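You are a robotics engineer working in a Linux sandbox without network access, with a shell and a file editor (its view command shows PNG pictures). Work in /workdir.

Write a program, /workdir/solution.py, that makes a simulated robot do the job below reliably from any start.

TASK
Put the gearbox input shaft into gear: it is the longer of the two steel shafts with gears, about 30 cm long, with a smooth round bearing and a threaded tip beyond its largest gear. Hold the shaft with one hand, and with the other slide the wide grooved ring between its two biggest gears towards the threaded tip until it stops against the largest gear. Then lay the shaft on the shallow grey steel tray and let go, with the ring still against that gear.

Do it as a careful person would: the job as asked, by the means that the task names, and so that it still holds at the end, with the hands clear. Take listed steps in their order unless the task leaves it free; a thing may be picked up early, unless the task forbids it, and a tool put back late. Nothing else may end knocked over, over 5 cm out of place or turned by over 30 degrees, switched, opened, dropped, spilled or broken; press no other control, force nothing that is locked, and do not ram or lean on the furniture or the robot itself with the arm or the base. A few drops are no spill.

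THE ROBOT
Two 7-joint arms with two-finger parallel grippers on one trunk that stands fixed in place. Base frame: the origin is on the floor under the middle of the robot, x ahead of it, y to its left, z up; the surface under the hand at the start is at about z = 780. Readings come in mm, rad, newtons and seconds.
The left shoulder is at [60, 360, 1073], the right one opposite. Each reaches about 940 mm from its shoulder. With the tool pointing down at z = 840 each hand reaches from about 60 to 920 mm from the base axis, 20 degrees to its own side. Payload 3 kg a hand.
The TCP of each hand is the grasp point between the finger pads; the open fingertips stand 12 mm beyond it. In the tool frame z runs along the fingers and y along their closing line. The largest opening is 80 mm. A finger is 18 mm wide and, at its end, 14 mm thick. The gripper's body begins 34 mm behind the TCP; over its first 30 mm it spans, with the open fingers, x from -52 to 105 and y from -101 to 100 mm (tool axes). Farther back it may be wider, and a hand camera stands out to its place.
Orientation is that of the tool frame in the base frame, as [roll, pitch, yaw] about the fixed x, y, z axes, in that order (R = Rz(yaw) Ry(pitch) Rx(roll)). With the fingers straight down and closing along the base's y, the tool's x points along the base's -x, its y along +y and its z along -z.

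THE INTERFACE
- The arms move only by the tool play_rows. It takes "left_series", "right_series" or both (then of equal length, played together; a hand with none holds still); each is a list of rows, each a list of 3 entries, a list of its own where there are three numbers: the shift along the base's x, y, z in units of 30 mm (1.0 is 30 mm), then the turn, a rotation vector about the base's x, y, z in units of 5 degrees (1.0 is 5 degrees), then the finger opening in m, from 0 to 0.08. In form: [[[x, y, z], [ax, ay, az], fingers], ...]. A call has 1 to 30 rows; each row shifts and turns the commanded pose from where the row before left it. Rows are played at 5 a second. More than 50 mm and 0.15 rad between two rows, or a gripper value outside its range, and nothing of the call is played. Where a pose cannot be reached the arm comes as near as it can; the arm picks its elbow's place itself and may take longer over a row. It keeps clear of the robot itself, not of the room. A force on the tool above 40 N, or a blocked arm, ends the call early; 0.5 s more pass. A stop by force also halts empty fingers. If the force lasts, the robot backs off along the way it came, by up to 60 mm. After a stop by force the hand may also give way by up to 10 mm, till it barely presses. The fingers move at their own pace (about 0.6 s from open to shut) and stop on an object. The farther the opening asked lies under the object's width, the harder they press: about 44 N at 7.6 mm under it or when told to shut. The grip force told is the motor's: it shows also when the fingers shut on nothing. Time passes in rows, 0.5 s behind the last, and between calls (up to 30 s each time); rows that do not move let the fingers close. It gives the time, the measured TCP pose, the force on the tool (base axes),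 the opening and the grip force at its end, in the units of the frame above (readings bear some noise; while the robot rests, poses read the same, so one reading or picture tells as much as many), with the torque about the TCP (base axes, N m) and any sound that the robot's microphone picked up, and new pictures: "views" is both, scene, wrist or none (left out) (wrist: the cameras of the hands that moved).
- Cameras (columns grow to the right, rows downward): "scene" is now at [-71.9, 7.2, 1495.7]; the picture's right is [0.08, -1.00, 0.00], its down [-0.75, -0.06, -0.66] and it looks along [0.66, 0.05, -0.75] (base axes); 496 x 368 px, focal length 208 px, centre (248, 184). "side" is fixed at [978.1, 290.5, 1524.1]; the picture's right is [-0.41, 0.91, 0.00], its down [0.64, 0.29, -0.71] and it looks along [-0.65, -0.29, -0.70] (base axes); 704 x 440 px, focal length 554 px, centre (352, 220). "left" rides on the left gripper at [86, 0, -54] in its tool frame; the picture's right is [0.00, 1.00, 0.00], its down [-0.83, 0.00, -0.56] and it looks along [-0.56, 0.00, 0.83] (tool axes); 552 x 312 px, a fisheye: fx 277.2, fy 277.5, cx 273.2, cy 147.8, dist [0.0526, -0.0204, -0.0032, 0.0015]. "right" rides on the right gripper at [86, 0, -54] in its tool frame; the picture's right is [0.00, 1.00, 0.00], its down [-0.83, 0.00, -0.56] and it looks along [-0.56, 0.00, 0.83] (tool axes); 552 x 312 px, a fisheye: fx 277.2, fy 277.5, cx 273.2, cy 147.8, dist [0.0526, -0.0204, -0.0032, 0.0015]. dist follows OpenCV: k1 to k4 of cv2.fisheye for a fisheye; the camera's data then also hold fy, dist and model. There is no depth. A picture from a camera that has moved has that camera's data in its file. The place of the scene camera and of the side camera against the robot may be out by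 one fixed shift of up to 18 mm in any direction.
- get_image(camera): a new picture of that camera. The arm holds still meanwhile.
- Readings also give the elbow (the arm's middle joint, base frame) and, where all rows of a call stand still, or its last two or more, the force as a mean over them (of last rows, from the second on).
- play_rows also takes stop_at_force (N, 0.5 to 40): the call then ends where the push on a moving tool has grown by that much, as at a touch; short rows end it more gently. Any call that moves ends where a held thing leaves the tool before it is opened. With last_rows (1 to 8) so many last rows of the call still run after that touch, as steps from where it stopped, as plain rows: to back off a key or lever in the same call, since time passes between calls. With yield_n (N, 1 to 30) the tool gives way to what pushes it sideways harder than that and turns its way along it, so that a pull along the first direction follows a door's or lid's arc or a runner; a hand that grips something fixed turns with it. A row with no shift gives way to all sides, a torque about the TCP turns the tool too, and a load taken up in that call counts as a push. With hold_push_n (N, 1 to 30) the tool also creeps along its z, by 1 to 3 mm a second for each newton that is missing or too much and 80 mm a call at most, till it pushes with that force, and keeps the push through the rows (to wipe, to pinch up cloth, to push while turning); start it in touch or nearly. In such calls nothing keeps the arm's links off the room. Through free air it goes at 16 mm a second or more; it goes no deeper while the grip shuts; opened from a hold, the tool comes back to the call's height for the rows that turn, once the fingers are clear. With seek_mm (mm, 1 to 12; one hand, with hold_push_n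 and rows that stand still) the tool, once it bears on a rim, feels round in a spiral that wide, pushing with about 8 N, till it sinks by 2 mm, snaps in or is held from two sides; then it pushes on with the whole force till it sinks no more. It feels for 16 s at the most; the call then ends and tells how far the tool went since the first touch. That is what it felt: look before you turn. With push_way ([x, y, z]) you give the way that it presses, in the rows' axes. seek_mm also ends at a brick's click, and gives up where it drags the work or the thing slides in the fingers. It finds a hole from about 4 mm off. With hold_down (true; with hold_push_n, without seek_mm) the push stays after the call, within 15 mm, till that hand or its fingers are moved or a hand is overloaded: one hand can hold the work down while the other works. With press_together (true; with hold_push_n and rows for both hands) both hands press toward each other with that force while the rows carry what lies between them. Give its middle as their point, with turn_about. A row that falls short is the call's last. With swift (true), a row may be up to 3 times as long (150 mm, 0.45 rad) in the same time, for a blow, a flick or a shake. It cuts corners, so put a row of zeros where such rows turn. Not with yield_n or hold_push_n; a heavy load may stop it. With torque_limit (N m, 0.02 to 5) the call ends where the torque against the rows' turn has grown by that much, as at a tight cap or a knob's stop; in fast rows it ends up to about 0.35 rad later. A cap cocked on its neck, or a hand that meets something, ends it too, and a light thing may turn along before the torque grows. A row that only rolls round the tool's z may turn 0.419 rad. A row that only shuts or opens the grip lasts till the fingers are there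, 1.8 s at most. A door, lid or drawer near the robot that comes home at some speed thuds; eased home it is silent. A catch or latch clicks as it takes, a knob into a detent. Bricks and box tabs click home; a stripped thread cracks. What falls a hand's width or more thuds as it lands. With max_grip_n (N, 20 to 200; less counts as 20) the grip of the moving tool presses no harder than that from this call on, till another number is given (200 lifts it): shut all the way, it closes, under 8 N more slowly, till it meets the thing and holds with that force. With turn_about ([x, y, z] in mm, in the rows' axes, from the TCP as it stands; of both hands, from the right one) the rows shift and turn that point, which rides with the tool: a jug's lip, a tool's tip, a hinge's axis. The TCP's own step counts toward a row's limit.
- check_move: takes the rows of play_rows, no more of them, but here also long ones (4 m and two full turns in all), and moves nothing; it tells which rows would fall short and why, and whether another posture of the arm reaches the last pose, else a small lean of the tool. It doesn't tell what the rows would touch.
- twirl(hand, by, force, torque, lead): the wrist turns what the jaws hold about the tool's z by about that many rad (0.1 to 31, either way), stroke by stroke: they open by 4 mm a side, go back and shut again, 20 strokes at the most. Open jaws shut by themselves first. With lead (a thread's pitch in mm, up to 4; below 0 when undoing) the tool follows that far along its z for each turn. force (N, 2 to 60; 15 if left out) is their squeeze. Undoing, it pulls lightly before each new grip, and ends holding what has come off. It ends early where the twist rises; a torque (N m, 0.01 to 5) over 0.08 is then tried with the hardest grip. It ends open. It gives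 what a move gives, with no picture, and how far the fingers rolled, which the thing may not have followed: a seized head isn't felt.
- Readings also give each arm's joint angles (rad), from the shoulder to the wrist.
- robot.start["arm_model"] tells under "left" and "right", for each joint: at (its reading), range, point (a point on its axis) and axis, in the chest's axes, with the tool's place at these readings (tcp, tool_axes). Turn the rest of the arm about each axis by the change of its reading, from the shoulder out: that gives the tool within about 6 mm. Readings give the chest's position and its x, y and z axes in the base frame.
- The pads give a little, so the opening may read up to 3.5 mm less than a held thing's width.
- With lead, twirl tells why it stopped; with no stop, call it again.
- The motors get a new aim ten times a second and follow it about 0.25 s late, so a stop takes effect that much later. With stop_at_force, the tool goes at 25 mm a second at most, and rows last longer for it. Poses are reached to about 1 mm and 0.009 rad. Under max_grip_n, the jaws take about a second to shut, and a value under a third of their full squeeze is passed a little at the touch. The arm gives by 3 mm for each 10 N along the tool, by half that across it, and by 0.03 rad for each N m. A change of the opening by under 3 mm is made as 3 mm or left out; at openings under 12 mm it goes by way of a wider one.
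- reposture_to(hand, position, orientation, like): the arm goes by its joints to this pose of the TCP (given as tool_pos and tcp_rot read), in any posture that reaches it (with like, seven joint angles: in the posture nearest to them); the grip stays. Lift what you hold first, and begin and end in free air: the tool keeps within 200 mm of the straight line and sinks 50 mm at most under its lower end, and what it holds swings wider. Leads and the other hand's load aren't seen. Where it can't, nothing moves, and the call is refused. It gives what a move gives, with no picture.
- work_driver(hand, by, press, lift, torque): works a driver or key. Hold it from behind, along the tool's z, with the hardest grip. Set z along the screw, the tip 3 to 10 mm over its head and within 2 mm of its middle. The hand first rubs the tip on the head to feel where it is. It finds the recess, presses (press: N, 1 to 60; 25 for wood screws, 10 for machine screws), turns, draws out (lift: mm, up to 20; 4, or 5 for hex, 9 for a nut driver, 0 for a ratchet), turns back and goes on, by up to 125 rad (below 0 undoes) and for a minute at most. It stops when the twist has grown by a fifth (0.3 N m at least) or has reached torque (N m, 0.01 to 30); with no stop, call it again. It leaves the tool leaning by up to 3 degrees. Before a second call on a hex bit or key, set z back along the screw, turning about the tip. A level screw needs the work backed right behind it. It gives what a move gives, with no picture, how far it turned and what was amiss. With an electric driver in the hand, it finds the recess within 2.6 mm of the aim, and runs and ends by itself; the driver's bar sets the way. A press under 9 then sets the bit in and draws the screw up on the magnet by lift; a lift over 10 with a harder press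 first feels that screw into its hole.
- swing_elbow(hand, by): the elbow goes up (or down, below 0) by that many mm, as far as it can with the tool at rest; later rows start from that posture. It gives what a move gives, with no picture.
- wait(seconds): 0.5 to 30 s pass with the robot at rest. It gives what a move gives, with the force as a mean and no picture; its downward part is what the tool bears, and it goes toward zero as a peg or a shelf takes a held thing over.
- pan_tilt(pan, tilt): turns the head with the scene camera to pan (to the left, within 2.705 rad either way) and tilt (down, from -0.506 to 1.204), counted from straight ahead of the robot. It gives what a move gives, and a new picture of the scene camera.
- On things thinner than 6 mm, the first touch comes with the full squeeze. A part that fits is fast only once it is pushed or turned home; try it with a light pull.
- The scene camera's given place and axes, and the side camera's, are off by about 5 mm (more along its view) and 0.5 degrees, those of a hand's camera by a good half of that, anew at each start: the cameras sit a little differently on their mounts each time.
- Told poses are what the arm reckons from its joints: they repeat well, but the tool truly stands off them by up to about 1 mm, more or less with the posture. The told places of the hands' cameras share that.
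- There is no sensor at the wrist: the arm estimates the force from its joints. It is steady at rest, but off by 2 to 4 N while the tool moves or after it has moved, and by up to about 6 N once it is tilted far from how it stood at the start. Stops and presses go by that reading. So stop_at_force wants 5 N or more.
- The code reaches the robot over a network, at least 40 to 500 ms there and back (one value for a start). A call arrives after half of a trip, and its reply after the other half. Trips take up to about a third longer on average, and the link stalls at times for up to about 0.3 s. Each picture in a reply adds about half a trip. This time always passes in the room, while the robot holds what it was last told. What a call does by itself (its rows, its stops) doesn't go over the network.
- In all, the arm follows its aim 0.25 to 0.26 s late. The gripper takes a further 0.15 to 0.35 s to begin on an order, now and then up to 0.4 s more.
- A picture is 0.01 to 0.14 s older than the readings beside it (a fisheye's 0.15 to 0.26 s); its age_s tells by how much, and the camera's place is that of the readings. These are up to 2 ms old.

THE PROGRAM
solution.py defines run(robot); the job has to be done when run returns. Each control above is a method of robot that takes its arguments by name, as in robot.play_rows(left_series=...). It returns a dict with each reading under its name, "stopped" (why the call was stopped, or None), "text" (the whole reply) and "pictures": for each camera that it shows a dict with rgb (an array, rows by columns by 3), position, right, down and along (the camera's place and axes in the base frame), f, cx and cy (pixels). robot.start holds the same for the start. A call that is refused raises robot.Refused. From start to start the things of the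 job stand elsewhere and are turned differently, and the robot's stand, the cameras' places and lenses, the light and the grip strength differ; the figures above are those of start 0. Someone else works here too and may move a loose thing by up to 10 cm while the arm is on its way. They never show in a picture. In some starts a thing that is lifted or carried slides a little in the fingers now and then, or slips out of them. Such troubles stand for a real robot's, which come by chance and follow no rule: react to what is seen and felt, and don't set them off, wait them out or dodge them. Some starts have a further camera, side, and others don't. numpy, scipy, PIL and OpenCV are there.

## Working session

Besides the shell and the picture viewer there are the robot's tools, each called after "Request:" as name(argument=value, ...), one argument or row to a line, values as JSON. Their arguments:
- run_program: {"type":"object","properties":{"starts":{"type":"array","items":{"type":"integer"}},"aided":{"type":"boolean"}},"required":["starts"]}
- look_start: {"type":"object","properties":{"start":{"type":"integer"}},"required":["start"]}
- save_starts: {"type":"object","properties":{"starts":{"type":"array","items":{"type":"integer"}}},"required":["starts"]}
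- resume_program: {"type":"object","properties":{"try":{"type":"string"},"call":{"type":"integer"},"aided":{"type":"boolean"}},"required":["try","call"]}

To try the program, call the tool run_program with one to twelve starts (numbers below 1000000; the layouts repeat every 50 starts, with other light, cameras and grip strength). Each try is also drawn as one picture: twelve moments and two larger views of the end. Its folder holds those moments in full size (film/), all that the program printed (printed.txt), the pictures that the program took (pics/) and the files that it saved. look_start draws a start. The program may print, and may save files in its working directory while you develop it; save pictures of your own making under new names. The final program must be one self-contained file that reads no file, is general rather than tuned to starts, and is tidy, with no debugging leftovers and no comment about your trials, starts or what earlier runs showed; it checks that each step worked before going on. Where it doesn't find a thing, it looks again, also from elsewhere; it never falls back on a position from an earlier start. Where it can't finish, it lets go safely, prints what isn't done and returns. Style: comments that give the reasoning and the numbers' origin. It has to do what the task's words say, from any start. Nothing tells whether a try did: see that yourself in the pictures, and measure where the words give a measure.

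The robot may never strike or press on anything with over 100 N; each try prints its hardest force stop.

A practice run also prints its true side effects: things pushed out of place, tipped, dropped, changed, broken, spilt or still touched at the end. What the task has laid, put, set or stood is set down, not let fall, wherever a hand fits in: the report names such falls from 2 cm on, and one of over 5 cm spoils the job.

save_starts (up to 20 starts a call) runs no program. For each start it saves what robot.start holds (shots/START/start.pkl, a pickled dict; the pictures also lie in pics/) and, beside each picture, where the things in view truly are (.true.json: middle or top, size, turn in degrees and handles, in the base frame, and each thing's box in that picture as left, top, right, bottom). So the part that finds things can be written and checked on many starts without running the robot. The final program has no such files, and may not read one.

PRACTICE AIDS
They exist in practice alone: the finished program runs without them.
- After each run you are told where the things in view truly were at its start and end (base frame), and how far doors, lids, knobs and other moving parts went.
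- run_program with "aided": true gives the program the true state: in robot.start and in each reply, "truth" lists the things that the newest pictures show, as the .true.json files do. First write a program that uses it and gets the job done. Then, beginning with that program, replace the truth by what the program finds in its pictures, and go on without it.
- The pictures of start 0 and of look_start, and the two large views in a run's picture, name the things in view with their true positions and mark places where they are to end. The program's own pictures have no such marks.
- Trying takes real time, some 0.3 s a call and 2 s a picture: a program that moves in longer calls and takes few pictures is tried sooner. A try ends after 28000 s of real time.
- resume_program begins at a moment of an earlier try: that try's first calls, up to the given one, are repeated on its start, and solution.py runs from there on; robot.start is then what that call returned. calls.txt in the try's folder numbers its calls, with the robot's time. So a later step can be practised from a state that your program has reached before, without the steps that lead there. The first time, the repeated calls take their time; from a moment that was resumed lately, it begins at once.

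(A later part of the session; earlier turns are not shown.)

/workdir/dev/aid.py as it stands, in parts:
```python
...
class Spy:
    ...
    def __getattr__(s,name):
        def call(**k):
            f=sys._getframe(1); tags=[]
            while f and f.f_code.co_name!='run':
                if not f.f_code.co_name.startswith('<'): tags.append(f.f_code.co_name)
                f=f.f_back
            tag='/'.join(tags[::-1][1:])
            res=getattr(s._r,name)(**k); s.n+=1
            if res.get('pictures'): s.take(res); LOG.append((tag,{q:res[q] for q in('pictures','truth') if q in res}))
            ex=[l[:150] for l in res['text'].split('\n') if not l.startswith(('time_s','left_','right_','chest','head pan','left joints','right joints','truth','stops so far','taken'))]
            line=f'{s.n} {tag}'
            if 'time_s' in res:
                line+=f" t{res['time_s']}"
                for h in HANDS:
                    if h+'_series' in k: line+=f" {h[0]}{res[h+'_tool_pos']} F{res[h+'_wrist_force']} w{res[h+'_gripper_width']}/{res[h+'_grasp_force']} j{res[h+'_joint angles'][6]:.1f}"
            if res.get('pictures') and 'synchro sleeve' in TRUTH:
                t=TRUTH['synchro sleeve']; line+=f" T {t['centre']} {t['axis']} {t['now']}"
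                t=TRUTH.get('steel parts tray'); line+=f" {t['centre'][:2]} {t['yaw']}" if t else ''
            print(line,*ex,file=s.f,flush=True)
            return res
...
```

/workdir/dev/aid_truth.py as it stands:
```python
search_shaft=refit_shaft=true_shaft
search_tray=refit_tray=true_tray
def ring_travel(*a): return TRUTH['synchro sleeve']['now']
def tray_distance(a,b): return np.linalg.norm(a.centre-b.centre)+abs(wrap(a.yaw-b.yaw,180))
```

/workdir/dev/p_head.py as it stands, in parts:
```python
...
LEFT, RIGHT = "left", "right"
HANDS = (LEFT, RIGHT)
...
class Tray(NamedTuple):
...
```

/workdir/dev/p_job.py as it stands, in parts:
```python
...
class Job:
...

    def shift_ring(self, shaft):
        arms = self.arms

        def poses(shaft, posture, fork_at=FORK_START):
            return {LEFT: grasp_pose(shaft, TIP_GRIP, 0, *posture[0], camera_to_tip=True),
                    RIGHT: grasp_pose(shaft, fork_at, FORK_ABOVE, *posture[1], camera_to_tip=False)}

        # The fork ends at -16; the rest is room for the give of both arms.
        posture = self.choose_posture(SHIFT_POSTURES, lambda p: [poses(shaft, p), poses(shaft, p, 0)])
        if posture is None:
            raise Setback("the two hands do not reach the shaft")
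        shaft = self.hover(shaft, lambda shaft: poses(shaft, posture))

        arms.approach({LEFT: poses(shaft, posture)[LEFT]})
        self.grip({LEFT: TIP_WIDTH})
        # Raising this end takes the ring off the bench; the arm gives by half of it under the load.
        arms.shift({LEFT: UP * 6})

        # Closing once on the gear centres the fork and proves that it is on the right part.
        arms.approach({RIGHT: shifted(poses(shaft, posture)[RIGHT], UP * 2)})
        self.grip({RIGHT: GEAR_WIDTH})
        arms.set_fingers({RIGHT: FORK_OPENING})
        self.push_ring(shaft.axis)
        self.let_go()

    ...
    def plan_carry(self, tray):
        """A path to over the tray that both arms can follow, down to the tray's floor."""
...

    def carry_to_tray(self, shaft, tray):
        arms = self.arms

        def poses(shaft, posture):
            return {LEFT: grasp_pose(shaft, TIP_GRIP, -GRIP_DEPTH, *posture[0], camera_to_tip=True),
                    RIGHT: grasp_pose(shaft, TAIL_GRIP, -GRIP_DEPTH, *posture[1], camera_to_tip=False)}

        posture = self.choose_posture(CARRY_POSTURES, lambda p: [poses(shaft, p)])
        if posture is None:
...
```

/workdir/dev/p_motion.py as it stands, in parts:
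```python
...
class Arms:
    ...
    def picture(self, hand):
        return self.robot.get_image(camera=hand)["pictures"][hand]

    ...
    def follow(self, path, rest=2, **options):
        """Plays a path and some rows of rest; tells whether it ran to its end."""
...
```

Request:
run_program(
  starts=[1,6,11,12,20,24,30,31,32,38],
  aided=true,
)

```text
start 1: the program ran to its end; ended at 140 s after 79 calls; force stops 0; side effects: none; picture: runs/016_start1/film.png
truly, at the start (base frame, mm): input shaft middle [590.0, -153.0, 815.0], turned -90.0 degrees; synchro sleeve middle [546.0, -153.0, 820.0], slid to 0.0 (shut -5.0, open 5.0); steel parts tray middle [631.0, 258.0, 794.0], turned 93.0 degrees; third gear middle [566.0, -153.0, 818.0], turned to 0.2 degrees (shut 0.0, open 360.0); fourth gear middle [524.0, -152.0, 823.0], turned to 0.5 degrees (shut 0.0, open 360.0); ball bearing middle [504.0, -152.0, 826.0], turned -90.0 degrees; spacer collar middle [492.0, -151.0, 827.0], turned -90.0 degrees
truly, at the end (base frame, mm): input shaft middle [633.0, 228.0, 822.0], turned -176.0 degrees; synchro sleeve middle [630.0, 277.0, 823.0], slid to 5.0 (shut -5.0, open 5.0); steel parts tray middle [632.0, 262.0, 794.0], turned 93.0 degrees; third gear middle [631.0, 252.0, 822.0], turned to -1.3 degrees (shut 0.0, open 360.0); fourth gear middle [628.0, 294.0, 823.0], turned to 1.8 degrees (shut 0.0, open 360.0); ball bearing middle [627.0, 314.0, 823.0], turned -176.0 degrees; spacer collar middle [626.0, 326.0, 823.0], turned -176.0 degrees
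truly, parts that move: synchro sleeve slides from -5 (shut) to 5 (open) mm: 0 at the start, 0 to 5 on the way, 5 at the end; third gear turns from 0 (shut) to 360 (open) degrees: 0.2 at the start, -1.3 to 0.2 on the way, -1.3 at the end; fourth gear turns from 0 (shut) to 360 (open) degrees: 0.5 at the start, 0.4 to 2.7 on the way, 1.8 at the end
Done: the shaft lies on the tray with the ring against the largest gear.

start 6: the program ran to its end; ended at 176 s after 91 calls; force stops 0; side effects: none; picture: runs/016_start6/film.png
truly, at the start (base frame, mm): input shaft middle [540.0, -203.0, 815.0], turned -90.0 degrees; synchro sleeve middle [496.0, -203.0, 820.0], slid to 0.0 (shut -5.0, open 5.0); steel parts tray middle [679.0, 161.0, 794.0], turned 59.0 degrees; spacer collar middle [442.0, -201.0, 827.0], turned -90.0 degrees; ball bearing middle [454.0, -202.0, 826.0], turned -90.0 degrees; fourth gear middle [474.0, -202.0, 823.0], turned to 0.5 degrees (shut 0.0, open 360.0); third gear middle [516.0, -203.0, 818.0], turned to 0.2 degrees (shut 0.0, open 360.0); flange bolt middle [903.0, 84.0, 786.0], turned 5.0 degrees
truly, at the end (base frame, mm): input shaft middle [663.0, 136.0, 822.0], turned 149.0 degrees; synchro sleeve middle [688.0, 178.0, 823.0], slid to 5.0 (shut -5.0, open 5.0); steel parts tray middle [679.0, 161.0, 794.0], turned 59.0 degrees; third gear middle [675.0, 157.0, 822.0], turned to -0.2 degrees (shut 0.0, open 360.0); fourth gear middle [697.0, 193.0, 823.0], turned to 2.3 degrees (shut 0.0, open 360.0); ball bearing middle [707.0, 210.0, 823.0], turned 149.0 degrees; spacer collar middle [713.0, 221.0, 823.0], turned 149.0 degrees
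truly, parts that move: synchro sleeve slides from -5 (shut) to 5 (open) mm: 0 at the start, 0 to 5 on the way, 5 at the end; fourth gear turns from 0 (shut) to 360 (open) degrees: 0.5 at the start, 0.4 to 3.2 on the way, 2.3 at the end; third gear turns from 0 (shut) to 360 (open) degrees: 0.2 at the start, -0.2 to 0.2 on the way, -0.2 at the end
Starting over: the left hand did not get to its place.
Done: the shaft lies on the tray with the ring against the largest gear.

start 11: the program ran to its end; ended at 139 s after 76 calls; force stops 0; side effects: none; picture: runs/016_start11/film.png
truly, at the start (base frame, mm): input shaft middle [490.0, -203.0, 815.0], turned -90.0 degrees; synchro sleeve middle [446.0, -203.0, 820.0], slid to 0.0 (shut -5.0, open 5.0); steel parts tray middle [565.0, 160.0, 794.0], turned 47.0 degrees; third gear middle [466.0, -203.0, 818.0], turned to 0.2 degrees (shut 0.0, open 360.0); fourth gear middle [424.0, -202.0, 823.0], turned to 0.5 degrees (shut 0.0, open 360.0); ball bearing middle [404.0, -202.0, 826.0], turned -90.0 degrees; spacer collar middle [392.0, -201.0, 827.0], turned -90.0 degrees; flange bolt middle [853.0, 84.0, 786.0], turned 5.0 degrees; flange bolt middle [891.0, 117.0, 786.0], turned -30.0 degrees; flange bolt middle [887.0, 59.0, 786.0], turned 70.0 degrees; flange bolt middle [918.0, 94.0, 786.0], turned 20.0 degrees; dark oily rag middle [895.0, -325.0, 791.0], its own corners [[877.0, -307.0, 780.0], [857.0, -366.0, 799.0], [860.0, -370.0, 789.0], [970.0, -300.0, 782.0]], 45% lying open; long shift fork middle [871.0, 326.0, 807.0], turned -4.0 degrees; soft-faced mallet middle [807.0, -99.0, 795.0], turned -131.0 degrees; wire brush middle [685.0, 490.0, 800.0], turned -86.0 degrees
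truly, at the end (base frame, mm): input shaft middle [542.0, 139.0, 822.0], turned 137.0 degrees; synchro sleeve middle [575.0, 175.0, 823.0], slid to 5.0 (shut -5.0, open 5.0); steel parts tray middle [565.0, 160.0, 794.0], turned 47.0 degrees; third gear middle [558.0, 156.0, 822.0], turned to -2.5 degrees (shut 0.0, open 360.0); fourth gear middle [587.0, 187.0, 823.0], turned to 2.6 degrees (shut 0.0, open 360.0); ball bearing middle [601.0, 202.0, 823.0], turned 137.0 degrees; spacer collar middle [609.0, 211.0, 823.0], turned 137.0 degrees
truly, parts that move: synchro sleeve slides from -5 (shut) to 5 (open) mm: 0 at the start, 0 to 5 on the way, 5 at the end; third gear turns from 0 (shut) to 360 (open) degrees: 0.2 at the start, -2.5 to 0.2 on the way, -2.5 at the end; fourth gear turns from 0 (shut) to 360 (open) degrees: 0.5 at the start, 0.4 to 2.6 on the way, 2.6 at the end
Done: the shaft lies on the tray with the ring against the largest gear.

start 12: the program ran to its end; ended at 160 s after 85 calls; force stops 0; side effects: none; picture: runs/016_start12/film.png
truly, at the start (base frame, mm): input shaft middle [540.0, -203.0, 815.0], turned -90.0 degrees; synchro sleeve middle [496.0, -203.0, 820.0], slid to 0.0 (shut -5.0, open 5.0); steel parts tray middle [667.0, 165.0, 794.0], turned -36.0 degrees; spacer collar middle [442.0, -201.0, 827.0], turned -90.0 degrees; ball bearing middle [454.0, -202.0, 826.0], turned -90.0 degrees; fourth gear middle [474.0, -202.0, 823.0], turned to 0.5 degrees (shut 0.0, open 360.0); third gear middle [516.0, -203.0, 818.0], turned to 0.2 degrees (shut 0.0, open 360.0); flange bolt middle [903.0, 84.0, 786.0], turned 5.0 degrees
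truly, at the end (base frame, mm): input shaft middle [626.0, 166.0, 827.0], turned 91.0 degrees; synchro sleeve middle [674.0, 167.0, 824.0], slid to 5.0 (shut -5.0, open 5.0); steel parts tray middle [667.0, 165.0, 794.0], turned -36.0 degrees; third gear middle [650.0, 166.0, 825.0], turned to -4.9 degrees (shut 0.0, open 360.0); fourth gear middle [692.0, 167.0, 822.0], turned to 2.2 degrees (shut 0.0, open 360.0); ball bearing middle [712.0, 168.0, 821.0], turned 91.0 degrees; spacer collar middle [724.0, 168.0, 820.0], turned 91.0 degrees
truly, parts that move: synchro sleeve slides from -5 (shut) to 5 (open) mm: 0 at the start, 0 to 5 on the way, 5 at the end; fourth gear turns from 0 (shut) to 360 (open) degrees: 0.5 at the start, 0.3 to 2.9 on the way, 2.2 at the end; third gear turns from 0 (shut) to 360 (open) degrees: 0.2 at the start, -5.1 to 0.3 on the way, -4.9 at the end
Done: the shaft lies on the tray with the ring against the largest gear.

start 20: the program ran to its end; ended at 98 s after 63 calls; force stops 0; side effects: none; picture: runs/016_start20/film.png
truly, at the start (base frame, mm): input shaft middle [540.0, -103.0, 815.0], turned -90.0 degrees; synchro sleeve middle [496.0, -103.0, 820.0], slid to 0.0 (shut -5.0, open 5.0); steel parts tray middle [697.0, 317.0, 794.0], turned -94.0 degrees; third gear middle [516.0, -103.0, 818.0], turned to 0.2 degrees (shut 0.0, open 360.0); fourth gear middle [474.0, -102.0, 823.0], turned to 0.5 degrees (shut 0.0, open 360.0); ball bearing middle [454.0, -102.0, 826.0], turned -90.0 degrees; spacer collar middle [442.0, -101.0, 827.0], turned -90.0 degrees
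truly, at the end (base frame, mm): input shaft middle [539.0, -107.0, 815.0], turned -90.0 degrees; synchro sleeve middle [490.0, -106.0, 820.0], slid to 5.0 (shut -5.0, open 5.0); steel parts tray middle [697.0, 317.0, 794.0], turned -94.0 degrees; third gear middle [515.0, -106.0, 817.0], turned to -1.7 degrees (shut 0.0, open 360.0); fourth gear middle [473.0, -105.0, 822.0], turned to 1.8 degrees (shut 0.0, open 360.0); ball bearing middle [453.0, -105.0, 825.0], turned -90.0 degrees; spacer collar middle [441.0, -105.0, 826.0], turned -90.0 degrees; soft-faced mallet middle [857.0, 1.0, 795.0], turned -131.0 degrees
truly, parts that move: synchro sleeve slides from -5 (shut) to 5 (open) mm: 0 at the start, 0 to 5 on the way, 5 at the end; third gear turns from 0 (shut) to 360 (open) degrees: 0.2 at the start, -1.7 to 0.3 on the way, -1.7 at the end; fourth gear turns from 0 (shut) to 360 (open) degrees: 0.5 at the start, 0.5 to 2.3 on the way, 1.8 at the end
Starting over: the left hand did not get to its place.
Starting over: the left hand did not get to its place.
Starting over: the left hand did not get to its place.
Starting over: the left hand did not get to its place.
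Starting over: the left hand did not get to its place.
Starting over: the left hand did not get to its place.
Starting over: the left hand did not get to its place.
Starting over: the left hand did not get to its place.
Starting over: the left hand did not get to its place.
Starting over: the left hand did not get to its place.
Starting over: the left hand did not get to its place.
Starting over: the left hand did not get to its place.
Starting over: the left hand did not get to its place.
Not done: sliding the ring against the largest gear, and laying the shaft on the tray.

start 24: the program ran to its end; ended at 149 s after 83 calls; force stops 0; side effects: none; picture: runs/016_start24/film.png
truly, at the start (base frame, mm): input shaft middle [540.0, -103.0, 815.0], turned -90.0 degrees; synchro sleeve middle [496.0, -102.0, 820.0], slid to 0.0 (shut -5.0, open 5.0); steel parts tray middle [598.0, 191.0, 794.0], turned 106.0 degrees; third gear middle [516.0, -103.0, 818.0], turned to 0.2 degrees (shut 0.0, open 360.0); fourth gear middle [474.0, -102.0, 823.0], turned to 0.5 degrees (shut 0.0, open 360.0); ball bearing middle [454.0, -102.0, 826.0], turned -90.0 degrees; spacer collar middle [442.0, -101.0, 827.0], turned -90.0 degrees
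truly, at the end (base frame, mm): input shaft middle [582.0, 152.0, 826.0], turned 158.0 degrees; synchro sleeve middle [600.0, 197.0, 823.0], slid to 5.0 (shut -5.0, open 5.0); steel parts tray middle [599.0, 190.0, 794.0], turned 105.0 degrees; third gear middle [591.0, 174.0, 825.0], turned to -2.8 degrees (shut 0.0, open 360.0); fourth gear middle [606.0, 213.0, 822.0], turned to 2.3 degrees (shut 0.0, open 360.0); ball bearing middle [613.0, 232.0, 820.0], turned 158.0 degrees; spacer collar middle [618.0, 243.0, 820.0], turned 158.0 degrees
truly, parts that move: synchro sleeve slides from -5 (shut) to 5 (open) mm: 0 at the start, 0 to 5 on the way, 5 at the end; third gear turns from 0 (shut) to 360 (open) degrees: 0.2 at the start, -2.9 to 0.3 on the way, -2.8 at the end; fourth gear turns from 0 (shut) to 360 (open) degrees: 0.5 at the start, 0.4 to 2.9 on the way, 2.3 at the end
Done: the shaft lies on the tray with the ring against the largest gear.

start 30: the program ran to its end; ended at 101 s after 64 calls; force stops 0; side effects: none; picture: runs/016_start30/film.png
truly, at the start (base frame, mm): input shaft middle [540.0, -103.0, 815.0], turned -90.0 degrees; synchro sleeve middle [496.0, -102.0, 820.0], slid to 0.0 (shut -5.0, open 5.0); steel parts tray middle [613.0, 354.0, 794.0], turned 84.0 degrees; fourth gear middle [474.0, -102.0, 823.0], turned to 0.5 degrees (shut 0.0, open 360.0); third gear middle [516.0, -103.0, 818.0], turned to 0.2 degrees (shut 0.0, open 360.0); ball bearing middle [454.0, -102.0, 826.0], turned -90.0 degrees; spacer collar middle [442.0, -101.0, 827.0], turned -90.0 degrees
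truly, at the end (base frame, mm): input shaft middle [536.0, -109.0, 815.0], turned -92.0 degrees; synchro sleeve middle [488.0, -107.0, 820.0], slid to 5.0 (shut -5.0, open 5.0); steel parts tray middle [613.0, 354.0, 794.0], turned 84.0 degrees; third gear middle [512.0, -108.0, 817.0], turned to 0.3 degrees (shut 0.0, open 360.0); fourth gear middle [470.0, -106.0, 822.0], turned to 2.5 degrees (shut 0.0, open 360.0); spacer collar middle [438.0, -104.0, 826.0], turned -92.0 degrees; ball bearing middle [450.0, -104.0, 825.0], turned -92.0 degrees; soft-faced mallet middle [857.0, 1.0, 795.0], turned -131.0 degrees
truly, parts that move: synchro sleeve slides from -5 (shut) to 5 (open) mm: 0 at the start, 0 to 5 on the way, 5 at the end; fourth gear turns from 0 (shut) to 360 (open) degrees: 0.5 at the start, 0.4 to 2.8 on the way, 2.5 at the end; third gear turns from 0 (shut) to 360 (open) degrees: 0.2 at the start, -0.1 to 0.3 on the way, 0.3 at the end
Starting over: the left hand did not get to its place.
Starting over: the left hand did not get to its place.
Starting over: the left hand did not get to its place.
Starting over: the left hand did not get to its place.
Starting over: the left hand did not get to its place.
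Starting over: the left hand did not get to its place.
Starting over: the left hand did not get to its place.
Starting over: the left hand did not get to its place.
Starting over: the left hand did not get to its place.
Starting over: the left hand did not get to its place.
Starting over: the left hand did not get to its place.
Starting over: the left hand did not get to its place.
Starting over: the left hand did not get to its place.
Not done: sliding the ring against the largest gear, and laying the shaft on the tray.

start 31: the program ran to its end; ended at 663 s after 389 calls; force stops 0; side effects: none; picture: runs/016_start31/film.png
truly, at the start (base frame, mm): input shaft middle [540.0, -153.0, 815.0], turned -90.0 degrees; synchro sleeve middle [496.0, -152.0, 820.0], slid to 0.0 (shut -5.0, open 5.0); steel parts tray middle [696.0, 300.0, 794.0], turned 2.0 degrees; third gear middle [516.0, -153.0, 818.0], turned to 0.2 degrees (shut 0.0, open 360.0); fourth gear middle [474.0, -152.0, 823.0], turned to 0.5 degrees (shut 0.0, open 360.0); ball bearing middle [454.0, -152.0, 826.0], turned -90.0 degrees; spacer collar middle [442.0, -151.0, 827.0], turned -90.0 degrees; soft-faced mallet middle [857.0, -49.0, 795.0], turned -131.0 degrees; dark oily rag middle [945.0, -275.0, 791.0], its own corners [[927.0, -257.0, 780.0], [907.0, -315.0, 799.0], [910.0, -320.0, 789.0], [1020.0, -250.0, 782.0]], 45% lying open
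truly, at the end (base frame, mm): input shaft middle [538.0, -160.0, 815.0], turned -93.0 degrees; synchro sleeve middle [489.0, -156.0, 820.0], slid to 5.0 (shut -5.0, open 5.0); steel parts tray middle [696.0, 300.0, 794.0], turned 2.0 degrees; spacer collar middle [440.0, -152.0, 826.0], turned -93.0 degrees; ball bearing middle [452.0, -153.0, 825.0], turned -93.0 degrees; fourth gear middle [472.0, -155.0, 822.0], turned to 1.9 degrees (shut 0.0, open 360.0); third gear middle [514.0, -158.0, 817.0], turned to -1.2 degrees (shut 0.0, open 360.0); swarf chip middle [722.0, -140.0, 783.0], turned -51.0 degrees; swarf chip middle [722.0, -115.0, 783.0], turned -42.0 degrees; swarf chip middle [746.0, -142.0, 783.0], turned 20.0 degrees; swarf chip middle [721.0, -87.0, 783.0], turned -50.0 degrees; swarf chip middle [750.0, -110.0, 783.0], turned 87.0 degrees; swarf chip middle [750.0, -80.0, 783.0], turned 8.0 degrees; swarf chip middle [720.0, -56.0, 783.0], turned 0.0 degrees; swarf chip middle [745.0, -59.0, 783.0], turned 19.0 degrees; soft-faced mallet middle [857.0, -49.0, 795.0], turned -131.0 degrees
truly, parts that move: synchro sleeve slides from -5 (shut) to 5 (open) mm: 0 at the start, 0 to 5 on the way, 5 at the end; third gear turns from 0 (shut) to 360 (open) degrees: 0.2 at the start, -1.2 to 0.2 on the way, -1.2 at the end; fourth gear turns from 0 (shut) to 360 (open) degrees: 0.5 at the start, 0.4 to 2.5 on the way, 1.9 at the end
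Starting over: the two hands do not reach the tray.
Starting over: the two hands do not reach the tray.
Starting over: the two hands do not reach the tray.
Starting over: the two hands do not reach the tray.
Starting over: the two hands do not reach the tray.
Starting over: the two hands do not reach the tray.
Starting over: the two hands do not reach the tray.
Starting over: the two hands do not reach the tray.
Starting over: the two hands do not reach the tray.
Starting over: the two hands do not reach the tray.
Starting over: the two hands do not reach the tray.
Starting over: the two hands do not reach the tray.
Starting over: the two hands do not reach the tray.
Not done: laying the shaft on the tray.

start 32: the program ran to its end; ended at 148 s after 75 calls; force stops 0; side effects: none; picture: runs/016_start32/film.png
truly, at the start (base frame, mm): input shaft middle [490.0, -153.0, 815.0], turned -90.0 degrees; synchro sleeve middle [446.0, -152.0, 820.0], slid to 0.0 (shut -5.0, open 5.0); steel parts tray middle [531.0, 153.0, 794.0], turned -87.0 degrees; third gear middle [466.0, -153.0, 818.0], turned to 0.2 degrees (shut 0.0, open 360.0); fourth gear middle [424.0, -152.0, 823.0], turned to 0.5 degrees (shut 0.0, open 360.0); ball bearing middle [404.0, -152.0, 826.0], turned -90.0 degrees; spacer collar middle [392.0, -151.0, 827.0], turned -90.0 degrees; flange bolt middle [853.0, 134.0, 786.0], turned 5.0 degrees
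truly, at the end (base frame, mm): input shaft middle [531.0, 122.0, 822.0], turned -177.0 degrees; synchro sleeve middle [528.0, 171.0, 823.0], slid to 5.0 (shut -5.0, open 5.0); steel parts tray middle [531.0, 153.0, 794.0], turned -87.0 degrees; spacer collar middle [525.0, 220.0, 823.0], turned -177.0 degrees; ball bearing middle [526.0, 208.0, 823.0], turned -177.0 degrees; fourth gear middle [527.0, 188.0, 823.0], turned to 2.2 degrees (shut 0.0, open 360.0); third gear middle [529.0, 146.0, 822.0], turned to -0.1 degrees (shut 0.0, open 360.0)
truly, parts that move: synchro sleeve slides from -5 (shut) to 5 (open) mm: 0 at the start, 0 to 5 on the way, 5 at the end; third gear turns from 0 (shut) to 360 (open) degrees: 0.2 at the start, -0.4 to 0.3 on the way, -0.1 at the end; fourth gear turns from 0 (shut) to 360 (open) degrees: 0.5 at the start, 0.2 to 2.8 on the way, 2.2 at the end
Done: the shaft lies on the tray with the ring against the largest gear.

start 38: the program ran to its end; ended at 186 s after 82 calls; force stops 0; side effects: none; picture: runs/016_start38/film.png
truly, at the start (base frame, mm): input shaft middle [590.0, -203.0, 815.0], turned -90.0 degrees; synchro sleeve middle [546.0, -202.0, 820.0], slid to 0.0 (shut -5.0, open 5.0); steel parts tray middle [693.0, 208.0, 794.0], turned 116.0 degrees; spacer collar middle [492.0, -201.0, 827.0], turned -90.0 degrees; ball bearing middle [504.0, -202.0, 826.0], turned -90.0 degrees; fourth gear middle [524.0, -202.0, 823.0], turned to 0.5 degrees (shut 0.0, open 360.0); third gear middle [566.0, -203.0, 818.0], turned to 0.2 degrees (shut 0.0, open 360.0); wire brush middle [785.0, 490.0, 800.0], turned -86.0 degrees
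truly, at the end (base frame, mm): input shaft middle [693.0, 164.0, 826.0], turned 168.0 degrees; synchro sleeve middle [702.0, 212.0, 823.0], slid to 5.0 (shut -5.0, open 5.0); steel parts tray middle [700.0, 207.0, 794.0], turned 113.0 degrees; third gear middle [698.0, 188.0, 825.0], turned to 0.7 degrees (shut 0.0, open 360.0); fourth gear middle [706.0, 229.0, 822.0], turned to 3.1 degrees (shut 0.0, open 360.0); ball bearing middle [710.0, 249.0, 820.0], turned 168.0 degrees; spacer collar middle [712.0, 260.0, 820.0], turned 168.0 degrees
truly, parts that move: synchro sleeve slides from -5 (shut) to 5 (open) mm: 0 at the start, 0 to 5 on the way, 5 at the end; fourth gear turns from 0 (shut) to 360 (open) degrees: 0.5 at the start, 0.1 to 3.2 on the way, 3.1 at the end; third gear turns from 0 (shut) to 360 (open) degrees: 0.2 at the start, -1.4 to 0.7 on the way, 0.7 at the end
Done: the shaft lies on the tray with the ring against the largest gear.
```

```bash
cd /workdir; f(){ sed 's/shift_ring/SR/; s/carry_to_tray/CT/; s/\/follow//' | cut -c1-300; }; echo 6; grep -n -B2 -A1 -E "reach,|stopped" runs/016_start6/trace.txt | f | head -12; echo 20;  sed -n 36,42p runs/016_start20/trace.txt | f; echo 31; grep "plan_carry" runs/016_start31/trace.txt | head -6 | f; echo 1; grep -A14 "plan_carry" runs/016_start1/trace.txt | f
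```

```text
6
48-48 CT/choose_posture/move t87.4 l[430.3, 429.9, 1099.9] F[-1.3, 0.6, -0.2] w80.0/0.1 j-0.8 r[429.4, -470.1, 1099.2] F[-0.3, -0.3, -2.6] w79.6/0.0 j-1.0
49-49 CT/choose_posture/can_reach/can_follow every row is in reach
50:50 CT/hover/move t92.3 l[414.2, -182.4, 957.1] F[-0.3, 1.7, 0.7] w80.0/0.0 j1.2 r[666.3, -217.2, 921.4] F[-1.8, -2.8, 0.7] w79.6/0.0 j-3.0 left hand out of reach, approached as far as the arm can: row 17 (row 17: the arm would meet the other arm; short by 20.0 mm and 0.017 rad)
51-51 set_fingers t94.2 l[415.2, -182.5, 957.0] F[-0.1, 1.2, -0.2] w80.0/0.0 j1.2 r[666.2, -216.9, 920.9] F[-1.7, -2.9, 0.9] w79.6/0.1 j-3.0
20
36 SR/let_go/shift t62.6 l[418.0, -101.3, 867.9] F[0.6, -0.5, -0.4] w50.3/0.0 j1.8 r[511.8, -103.6, 869.3] F[-0.6, 1.3, -0.7] w79.6/0.0 j-3.1
37 SR/let_go/shift t64.5 l[417.5, -101.5, 949.7] F[2.7, -2.5, -0.5] w50.3/0.0 j1.6 r[512.2, -104.2, 950.1] F[-1.3, 1.0, -0.4] w79.6/0.1 j-3.0
38 find_shaft/look_at/move t65.5 l[419.0, -62.9, 961.0] F[2.2, -1.5, -0.1] w80.0/0.0 j1.4 left hand out of reach, approached as far as the arm can: row 2 (row 2: the arm would meet the other arm; short by 38.0 mm and 0.052 rad)
39 set_fingers t67.3 l[419.1, -62.9, 961.1] F[1.9, -1.7, 0.0] w80.0/0.0 j1.4 r[512.2, -104.6, 950.0] F[-1.5, 0.1, -0.3] w79.6/0.1 j-3.0
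40 find_shaft/look_at/move t68.0 l[419.1, -62.9, 961.1] F[2.1, -1.6, -0.1] w80.0/0.0 j1.4 left hand out of reach, approached as far as the arm can: row 1 (row 1: the arm would meet the other arm; short by 39.0 mm and 0.07 rad)
41 set_fingers t69.8 l[419.1, -62.9, 961.1] F[2.0, -1.4, 0.1] w80.0/0.1 j1.4 r[512.2, -104.6, 950.0] F[-1.6, 0.0, -0.1] w79.6/0.1 j-3.0
42 find_shaft/look_at/move t70.6 l[419.1, -62.9, 961.1] F[2.2, -1.7, -0.1] w80.0/0.0 j1.4 left hand out of reach, approached as far as the arm can: row 1 (row 1: the arm would meet the other arm; short by 39.0 mm and 0.07 rad)
31
56 CT/plan_carry/can_follow right hand would fall short: row 27, 28, 29, 30 (row 27: joint 1 at its end (1 is at the shoulder); short by 40.0 mm and 0.105 rad; no clear posture r
57 CT/plan_carry/can_follow right hand would fall short: row 27, 28, 29, 30 (row 27: joint 1 at its end (1 is at the shoulder); short by 23.0 mm and 0.07 rad; another posture of 
58 CT/plan_carry/can_follow right hand would fall short: row 27, 28 (row 27: joint 1 at its end (1 is at the shoulder); short by 39.0 mm and 0.07 rad; another posture of the arm 
59 CT/plan_carry/can_follow right hand would fall short: row 27, 28 (row 27: joint 1, 2 at its end (1 is at the shoulder); short by 9.0 mm and 0.017 rad; another posture of the a
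60 CT/plan_carry/can_follow right hand would fall short: row 26, 27, 28 (row 26: joint 1 at its end (1 is at the shoulder); short by 17.0 mm and 0.0 rad; no clear posture reaches
61 CT/plan_carry/can_follow right hand would fall short: row 27, 28 (row 27: joint 1 at its end (1 is at the shoulder); short by 27.0 mm and 0.017 rad; another posture of the arm
1
59 CT/plan_carry/can_follow every row is in reach
60 CT t102.3 l[550.1, -29.8, 825.9] F[-6.0, 0.9, -9.8] w26.8/24.7 j-0.1 r[702.7, -231.5, 827.4] F[2.9, -2.7, -7.0] w18.1/25.4 j-2.4
61 CT t108.9 l[632.7, 137.6, 855.9] F[-2.6, 3.6, -9.8] w26.8/25.5 j-0.9 r[637.5, -115.4, 855.5] F[2.3, -4.0, -7.9] w18.1/24.8 j-1.7
62 CT t113.5 l[626.9, 350.6, 855.1] F[-2.8, 4.3, -9.8] w26.7/25.1 j-1.1 r[640.7, 97.9, 855.4] F[1.4, -3.0, -7.5] w18.1/24.3 j-1.5
63 CT/picture T [631.0, 277.0, 854.0] [-0.06, 1.0, 0.0] 5.0 [631.0, 258.0] 93.0
64 CT/picture T [631.0, 277.0, 854.0] [-0.06, 1.0, 0.0] 5.0 [631.0, 258.0] 93.0
65 CT/shift t116.2 l[627.6, 350.9, 827.1] F[-2.3, 2.9, -8.6] w26.7/25.6 j-1.1 r[641.3, 98.1, 826.4] F[0.8, -3.8, -4.6] w18.1/25.1 j-1.5
66 CT/let_go/set_down/shift t117.6 l[627.4, 350.4, 825.8] F[-2.4, 3.5, -6.8] w26.7/24.9 j-1.1 r[641.6, 97.9, 824.8] F[0.1, -3.0, -5.0] w18.1/25.2 j-1.5
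67 CT/let_go/set_down/shift t119.0 l[627.1, 350.4, 823.8] F[-0.6, 3.4, -6.0] w26.7/24.2 j-1.1 r[641.6, 98.1, 823.3] F[0.8, -2.8, -4.5] w18.1/24.5 j-1.5
68 CT/let_go/set_down/shift t120.3 l[627.3, 350.3, 823.9] F[-4.1, 3.3, -0.4] w26.7/25.1 j-1.1 r[641.6, 98.0, 822.8] F[0.0, -2.4, 0.0] w18.1/25.0 j-1.5
69 CT/let_go/set_down/shift t121.7 l[627.4, 350.3, 824.0] F[-3.1, 3.6, 4.1] w26.7/24.7 j-1.1 r[641.3, 97.8, 822.4] F[1.1, -3.5, 2.1] w18.1/25.1 j-1.5
70 CT/let_go/set_fingers t125.2 l[627.5, 349.6, 825.3] F[-2.2, -0.9, 3.0] w49.4/0.0 j-1.1 r[641.5, 97.6, 822.1] F[-0.7, -0.4, 1.4] w50.1/0.0 j-1.5
71 CT/let_go/shift t126.7 l[627.4, 350.3, 858.4] F[-2.9, 1.4, -1.3] w49.6/0.2 j-1.1 r[640.6, 98.9, 859.3] F[-0.7, -1.7, 0.2] w50.1/0.0 j-1.5
72 CT/let_go/shift t128.5 l[627.3, 350.0, 949.9] F[-1.4, 2.1, -1.3] w49.6/0.1 j-1.1 r[640.8, 98.3, 949.5] F[-0.2, -0.9, 0.9] w50.1/0.0 j-1.4
73 find_shaft/look_at/move t132.7 r[429.8, -469.0, 1099.6] F[-0.3, 0.8, 1.1] w80.0/0.0 j-0.8
```

```bash
cd /workdir; sed -i "s/ j{res\[h+'_joint angles'\]\[6\]:.1f}\"/ j{np.round(res[h+'_joint angles'],1)[[0,2,6]].tolist()}\"/; s/if h+'_series' in k:/if h+'_series' in k or k.get('hand')==h:/; s/l\[:150\]/l[:200]/" dev/aid.py; sed -n 50,56p runs/016_start31/trace.txt | cut -c1-200
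cat > dev/e11.py <<'E'
def run(robot):
    robot=Spy(robot); job=Job(robot); A=job.arms; A.opening={LEFT:0,RIGHT:0}
    A.picture(LEFT); tray=Tray(np.array([696.,300,808]),2.0)
    show=lambda: print([A.reading[h+'_joint angles'] for h in HANDS],[A.reading[h+'_elbow'] for h in HANDS],[A.reading[h+'_tool_pos'] for h in HANDS])
    show()
    A.reading=robot.swing_elbow(hand='right',by=200); show(); print(A.reading['text'][-200:])
    try: path=job.plan_carry(tray)
    except Setback as e: print(e); return
    for i in range(0,len(path),15):
        A.follow(path[i:i+15]); show()
E
cat dev/p_head.py dev/p_motion.py dev/p_job.py dev/aid.py dev/aid_truth.py dev/e11.py > solution.py
```

```text
50 carry_to_tray/hover/picture T [489.0, -156.0, 820.0] [-0.99, 0.04, 0.12] 5.0 [696.0, 300.0] 2.0
51 carry_to_tray/hover/picture T [489.0, -156.0, 820.0] [-0.99, 0.04, 0.12] 5.0 [696.0, 300.0] 2.0
52 carry_to_tray/hover/move/follow t100.5 l[415.1, -152.5, 886.8] F[0.2, 1.4, -0.2] w80.0/0.1 j1.4 r[666.4, -163.0, 857.0] F[-2.0, 1.6, -3.1] w79.6/0.1 j-2.2
53 carry_to_tray/set_fingers/follow t102.9 l[414.9, -152.6, 886.7] F[0.5, 1.1, 0.6] w65.9/0.1 j1.4 r[666.4, -162.9, 857.1] F[-2.0, 1.6, -3.1] w59.7/0.0 j-2.2
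54 carry_to_tray/approach/follow t106.8 l[415.0, -152.9, 827.2] F[-0.7, 1.9, 0.7] w65.9/0.1 j1.4 r[666.5, -162.7, 795.8] F[-1.7, -0.7, -2.0] w59.7/0.0 j-2.2
55 carry_to_tray/grip/set_fingers/follow t109.4 l[415.0, -153.1, 827.3] F[-0.7, 1.4, 1.0] w26.4/36.8 j1.4 r[666.5, -162.7, 795.9] F[-1.1, -0.3, -1.8] w17.9/36.7 j-2.2
56 carry_to_tray/plan_carry/can_follow right hand would fall short: row 27, 28, 29, 30 (row 27: joint 1 at its end (1 is at the shoulder); short by 40.0 mm and 0.105 rad; no clear posture r
```

Request:
resume_program(
  try="016_start31",
  call=55,
  aided=true,
)

```text
start 31: the program ran to its end; ended at 114 s after 8 calls; force stops 0; side effects: input shaft is still touched; picture: runs/017_start31/film.png
truly, at the start (base frame, mm): input shaft middle [540.0, -153.0, 815.0], turned -90.0 degrees; synchro sleeve middle [496.0, -152.0, 820.0], slid to 0.0 (shut -5.0, open 5.0); steel parts tray middle [696.0, 300.0, 794.0], turned 2.0 degrees; third gear middle [516.0, -153.0, 818.0], turned to 0.2 degrees (shut 0.0, open 360.0); fourth gear middle [474.0, -152.0, 823.0], turned to 0.5 degrees (shut 0.0, open 360.0); ball bearing middle [454.0, -152.0, 826.0], turned -90.0 degrees; spacer collar middle [442.0, -151.0, 827.0], turned -90.0 degrees; soft-faced mallet middle [857.0, -49.0, 795.0], turned -131.0 degrees; dark oily rag middle [945.0, -275.0, 791.0], its own corners [[927.0, -257.0, 780.0], [907.0, -315.0, 799.0], [910.0, -320.0, 789.0], [1020.0, -250.0, 782.0]], 45% lying open
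truly, at the end (base frame, mm): input shaft middle [538.0, -158.0, 815.0], turned -91.0 degrees; synchro sleeve middle [489.0, -156.0, 820.0], slid to 5.0 (shut -5.0, open 5.0); steel parts tray middle [696.0, 300.0, 794.0], turned 2.0 degrees; spacer collar middle [440.0, -154.0, 826.0], turned -91.0 degrees; ball bearing middle [452.0, -154.0, 825.0], turned -91.0 degrees; fourth gear middle [472.0, -155.0, 822.0], turned to 2.4 degrees (shut 0.0, open 360.0); swarf chip middle [722.0, -140.0, 783.0], turned -51.0 degrees; swarf chip middle [722.0, -115.0, 783.0], turned -42.0 degrees; swarf chip middle [746.0, -142.0, 783.0], turned 20.0 degrees; swarf chip middle [721.0, -87.0, 783.0], turned -50.0 degrees; swarf chip middle [750.0, -110.0, 783.0], turned 87.0 degrees; third gear middle [514.0, -157.0, 817.0], turned to -0.3 degrees (shut 0.0, open 360.0); swarf chip middle [750.0, -80.0, 783.0], turned 8.0 degrees; swarf chip middle [720.0, -56.0, 783.0], turned 0.0 degrees; swarf chip middle [745.0, -59.0, 783.0], turned 19.0 degrees; soft-faced mallet middle [857.0, -49.0, 795.0], turned -131.0 degrees
truly, parts that move: synchro sleeve slides from -5 (shut) to 5 (open) mm: 0 at the start, 0 to 5 on the way, 5 at the end; third gear turns from 0 (shut) to 360 (open) degrees: 0.2 at the start, -0.3 to 0.2 on the way, -0.3 at the end; fourth gear turns from 0 (shut) to 360 (open) degrees: 0.5 at the start, 0.4 to 2.5 on the way, 2.4 at the end
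[[0.625, 0.592, 0.36, 1.977, -0.661, 0.581, 1.429], [2.527, -1.267, -1.963, 1.669, -1.178, 1.236, -2.206]] [[238.1, 196.1, 1291.8], [358.1, -477.0, 1137.0]] [[415.0, -153.0, 827.2], [666.5, -162.7, 795.9]]
[[0.623, 0.59, 0.36, 1.979, -0.663, 0.576, 1.431], [2.834, -0.88, -2.447, 1.723, -0.627, 0.908, -2.436]] [[238.0, 196.0, 1292.9], [346.0, -395.0, 1226.0]] [[415.0, -152.7, 827.2], [666.6, -163.0, 795.6]]
6.0]
right hand out of reach, approached as far as the arm can: row 1
chest position: [-0.0, 0.1, 1073.1]
chest axes: [[1.0, 0.0, 0.0], [0.0, 1.0, 0.0], [0.0, 0.0, 1.0]]
head pan, tilt: [0.131, 0.846]
the two hands do not reach the tray
```

```bash
cd /workdir; ls; ls dev runs; wc -l dev/p_*.py; cat dev/p_head.py
```

```text
dev
my
pics
runs
shots
solution.py
start0
dev:
aid.py
aid_truth.py
e1.py
e10.py
e11.py
e2.py
e3.py
e4.py
e5.py
e6.py
e7.py
e8.py
e9.py
geo.py
lib0.py
lib1.py
p_head.py
p_job.py
p_motion.py
sheet.py

runs:
003_start0
004_start0
005_start0
006_start0
007_start0
008_start0
009_start0
010_start1
010_start10
010_start11
010_start12
010_start2
010_start3
010_start4
010_start5
010_start6
010_start7
010_start8
010_start9
011_start3
012_start3
013_start5
014_start5
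015_start3
015_start9
016_start1
016_start11
016_start12
016_start20
016_start24
016_start30
016_start31
016_start32
016_start38
016_start6
017_start31
  108 dev/p_head.py
  325 dev/p_job.py
  150 dev/p_motion.py
  583 total
"""Put the gearbox input shaft into gear and lay it on the steel tray.

The program works in rounds. Each round looks at the shaft and does the step that is still missing:
  1. The left hand holds the shaft by the journal at its threaded end. The right hand straddles the
     third gear with half-open fingers, like a shift fork, and pushes the ring against the largest gear.
  2. Both hands take the shaft by its ends and lay it lengthwise on the tray. It weighs about 20 N,
     which is all that the pads of one weak grip hold by friction, so one hand does not carry it.
A step that goes wrong sets the shaft down and lets go; the next round starts from what is then seen.

Lengths are in mm, angles in degrees and forces in N. Places along the shaft are counted from the
middle of the ring in neutral, towards the threaded tip.
"""
from typing import NamedTuple

import cv2
import numpy as np
from scipy import ndimage, optimize
from scipy.spatial.transform import Rotation

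LEFT, RIGHT = "left", "right"
HANDS = (LEFT, RIGHT)
UP = np.array([0.0, 0.0, 1.0])
BENCH = 780.0

# The shaft as a row of cylinders (from, to, radius), measured in close pictures and with the jaws.
SHAFT_PARTS = [
    (-203, -190, 6.0),    # pilot
    (-190, -140, 10.0),   # clutch spline and journal
    (-140, -124, 24.0),   # front bearing
    (-124, -97, 14.0),    # journal
    (-97, -81, 23.5),     # first gear
    (-81, -49, 14.5),     # reverse gear
    (-49, -34, 28.5),     # second gear
    (-31, -10, 32.5),     # third gear with its brass ring
    (-10, 10, 39.5),      # the grooved ring, in neutral
    (15.5, 33, 38.5),     # fourth gear, the largest
    (34.5, 50.5, 30.0),   # ball bearing
    (50.5, 58, 18.0),     # collar
    (58, 99, 12.5),       # journal and spline
    (99, 113, 9.0),       # thread
]
RING_RADIUS = 39.5
RING_TRAVEL = 5.0         # from neutral to the largest gear
SHAFT_MIDDLE = -45.0      # half way between its ends
# On a flat top the shaft rests on the ring's back edge and on the front bearing, tip up.
REST_HEIGHT, REST_TILT = 40.0, 7.0

TRAY_HALF = np.array([100.0, 75.0])
TRAY_CORNER = 14.0        # radius of the rim's corners
TRAY_RIM, TRAY_FLOOR = BENCH + 28.0, BENCH + 3.0


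class Setback(Exception):
    """A step did not work; it is worth letting go, looking again and starting over."""


def unit(vector):
    return vector / np.linalg.norm(vector)


def wrap(angle, period=360.0):
    return (angle + period / 2) % period - period / 2


def heading(vector):
    return np.degrees(np.arctan2(vector[1], vector[0]))


def direction(yaw, tilt=0.0):
    yaw, tilt = np.radians([yaw, tilt])
    return np.array([np.cos(yaw) * np.cos(tilt), np.sin(yaw) * np.cos(tilt), np.sin(tilt)])


def turned(axis, angle):
    return Rotation.from_euler(axis, angle, degrees=True).as_matrix()


class Shaft(NamedTuple):
    centre: np.ndarray    # the middle of the ring in neutral
    yaw: float            # the way that the threaded tip points
    tilt: float           # tip up

    @property
    def axis(self):
        return direction(self.yaw, self.tilt)

    @property
    def up(self):
        return direction(self.yaw, self.tilt + 90)

    def at(self, along):
        return self.centre + self.axis * along

    def distance(self, other):
        """How far the end that differs most lies from the other's."""
        return max(np.linalg.norm(self.at(end) - other.at(end)) for end in (-180, 90))


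class Tray(NamedTuple):
    centre: np.ndarray    # at the height of the rim
    yaw: float            # of the long sides

    def margin(self, point):
        """How far inside the rim a point lies, seen from above."""
        local = turned("z", -self.yaw) @ (point - self.centre)
        return np.min(TRAY_HALF - np.abs(local[:2]))
```

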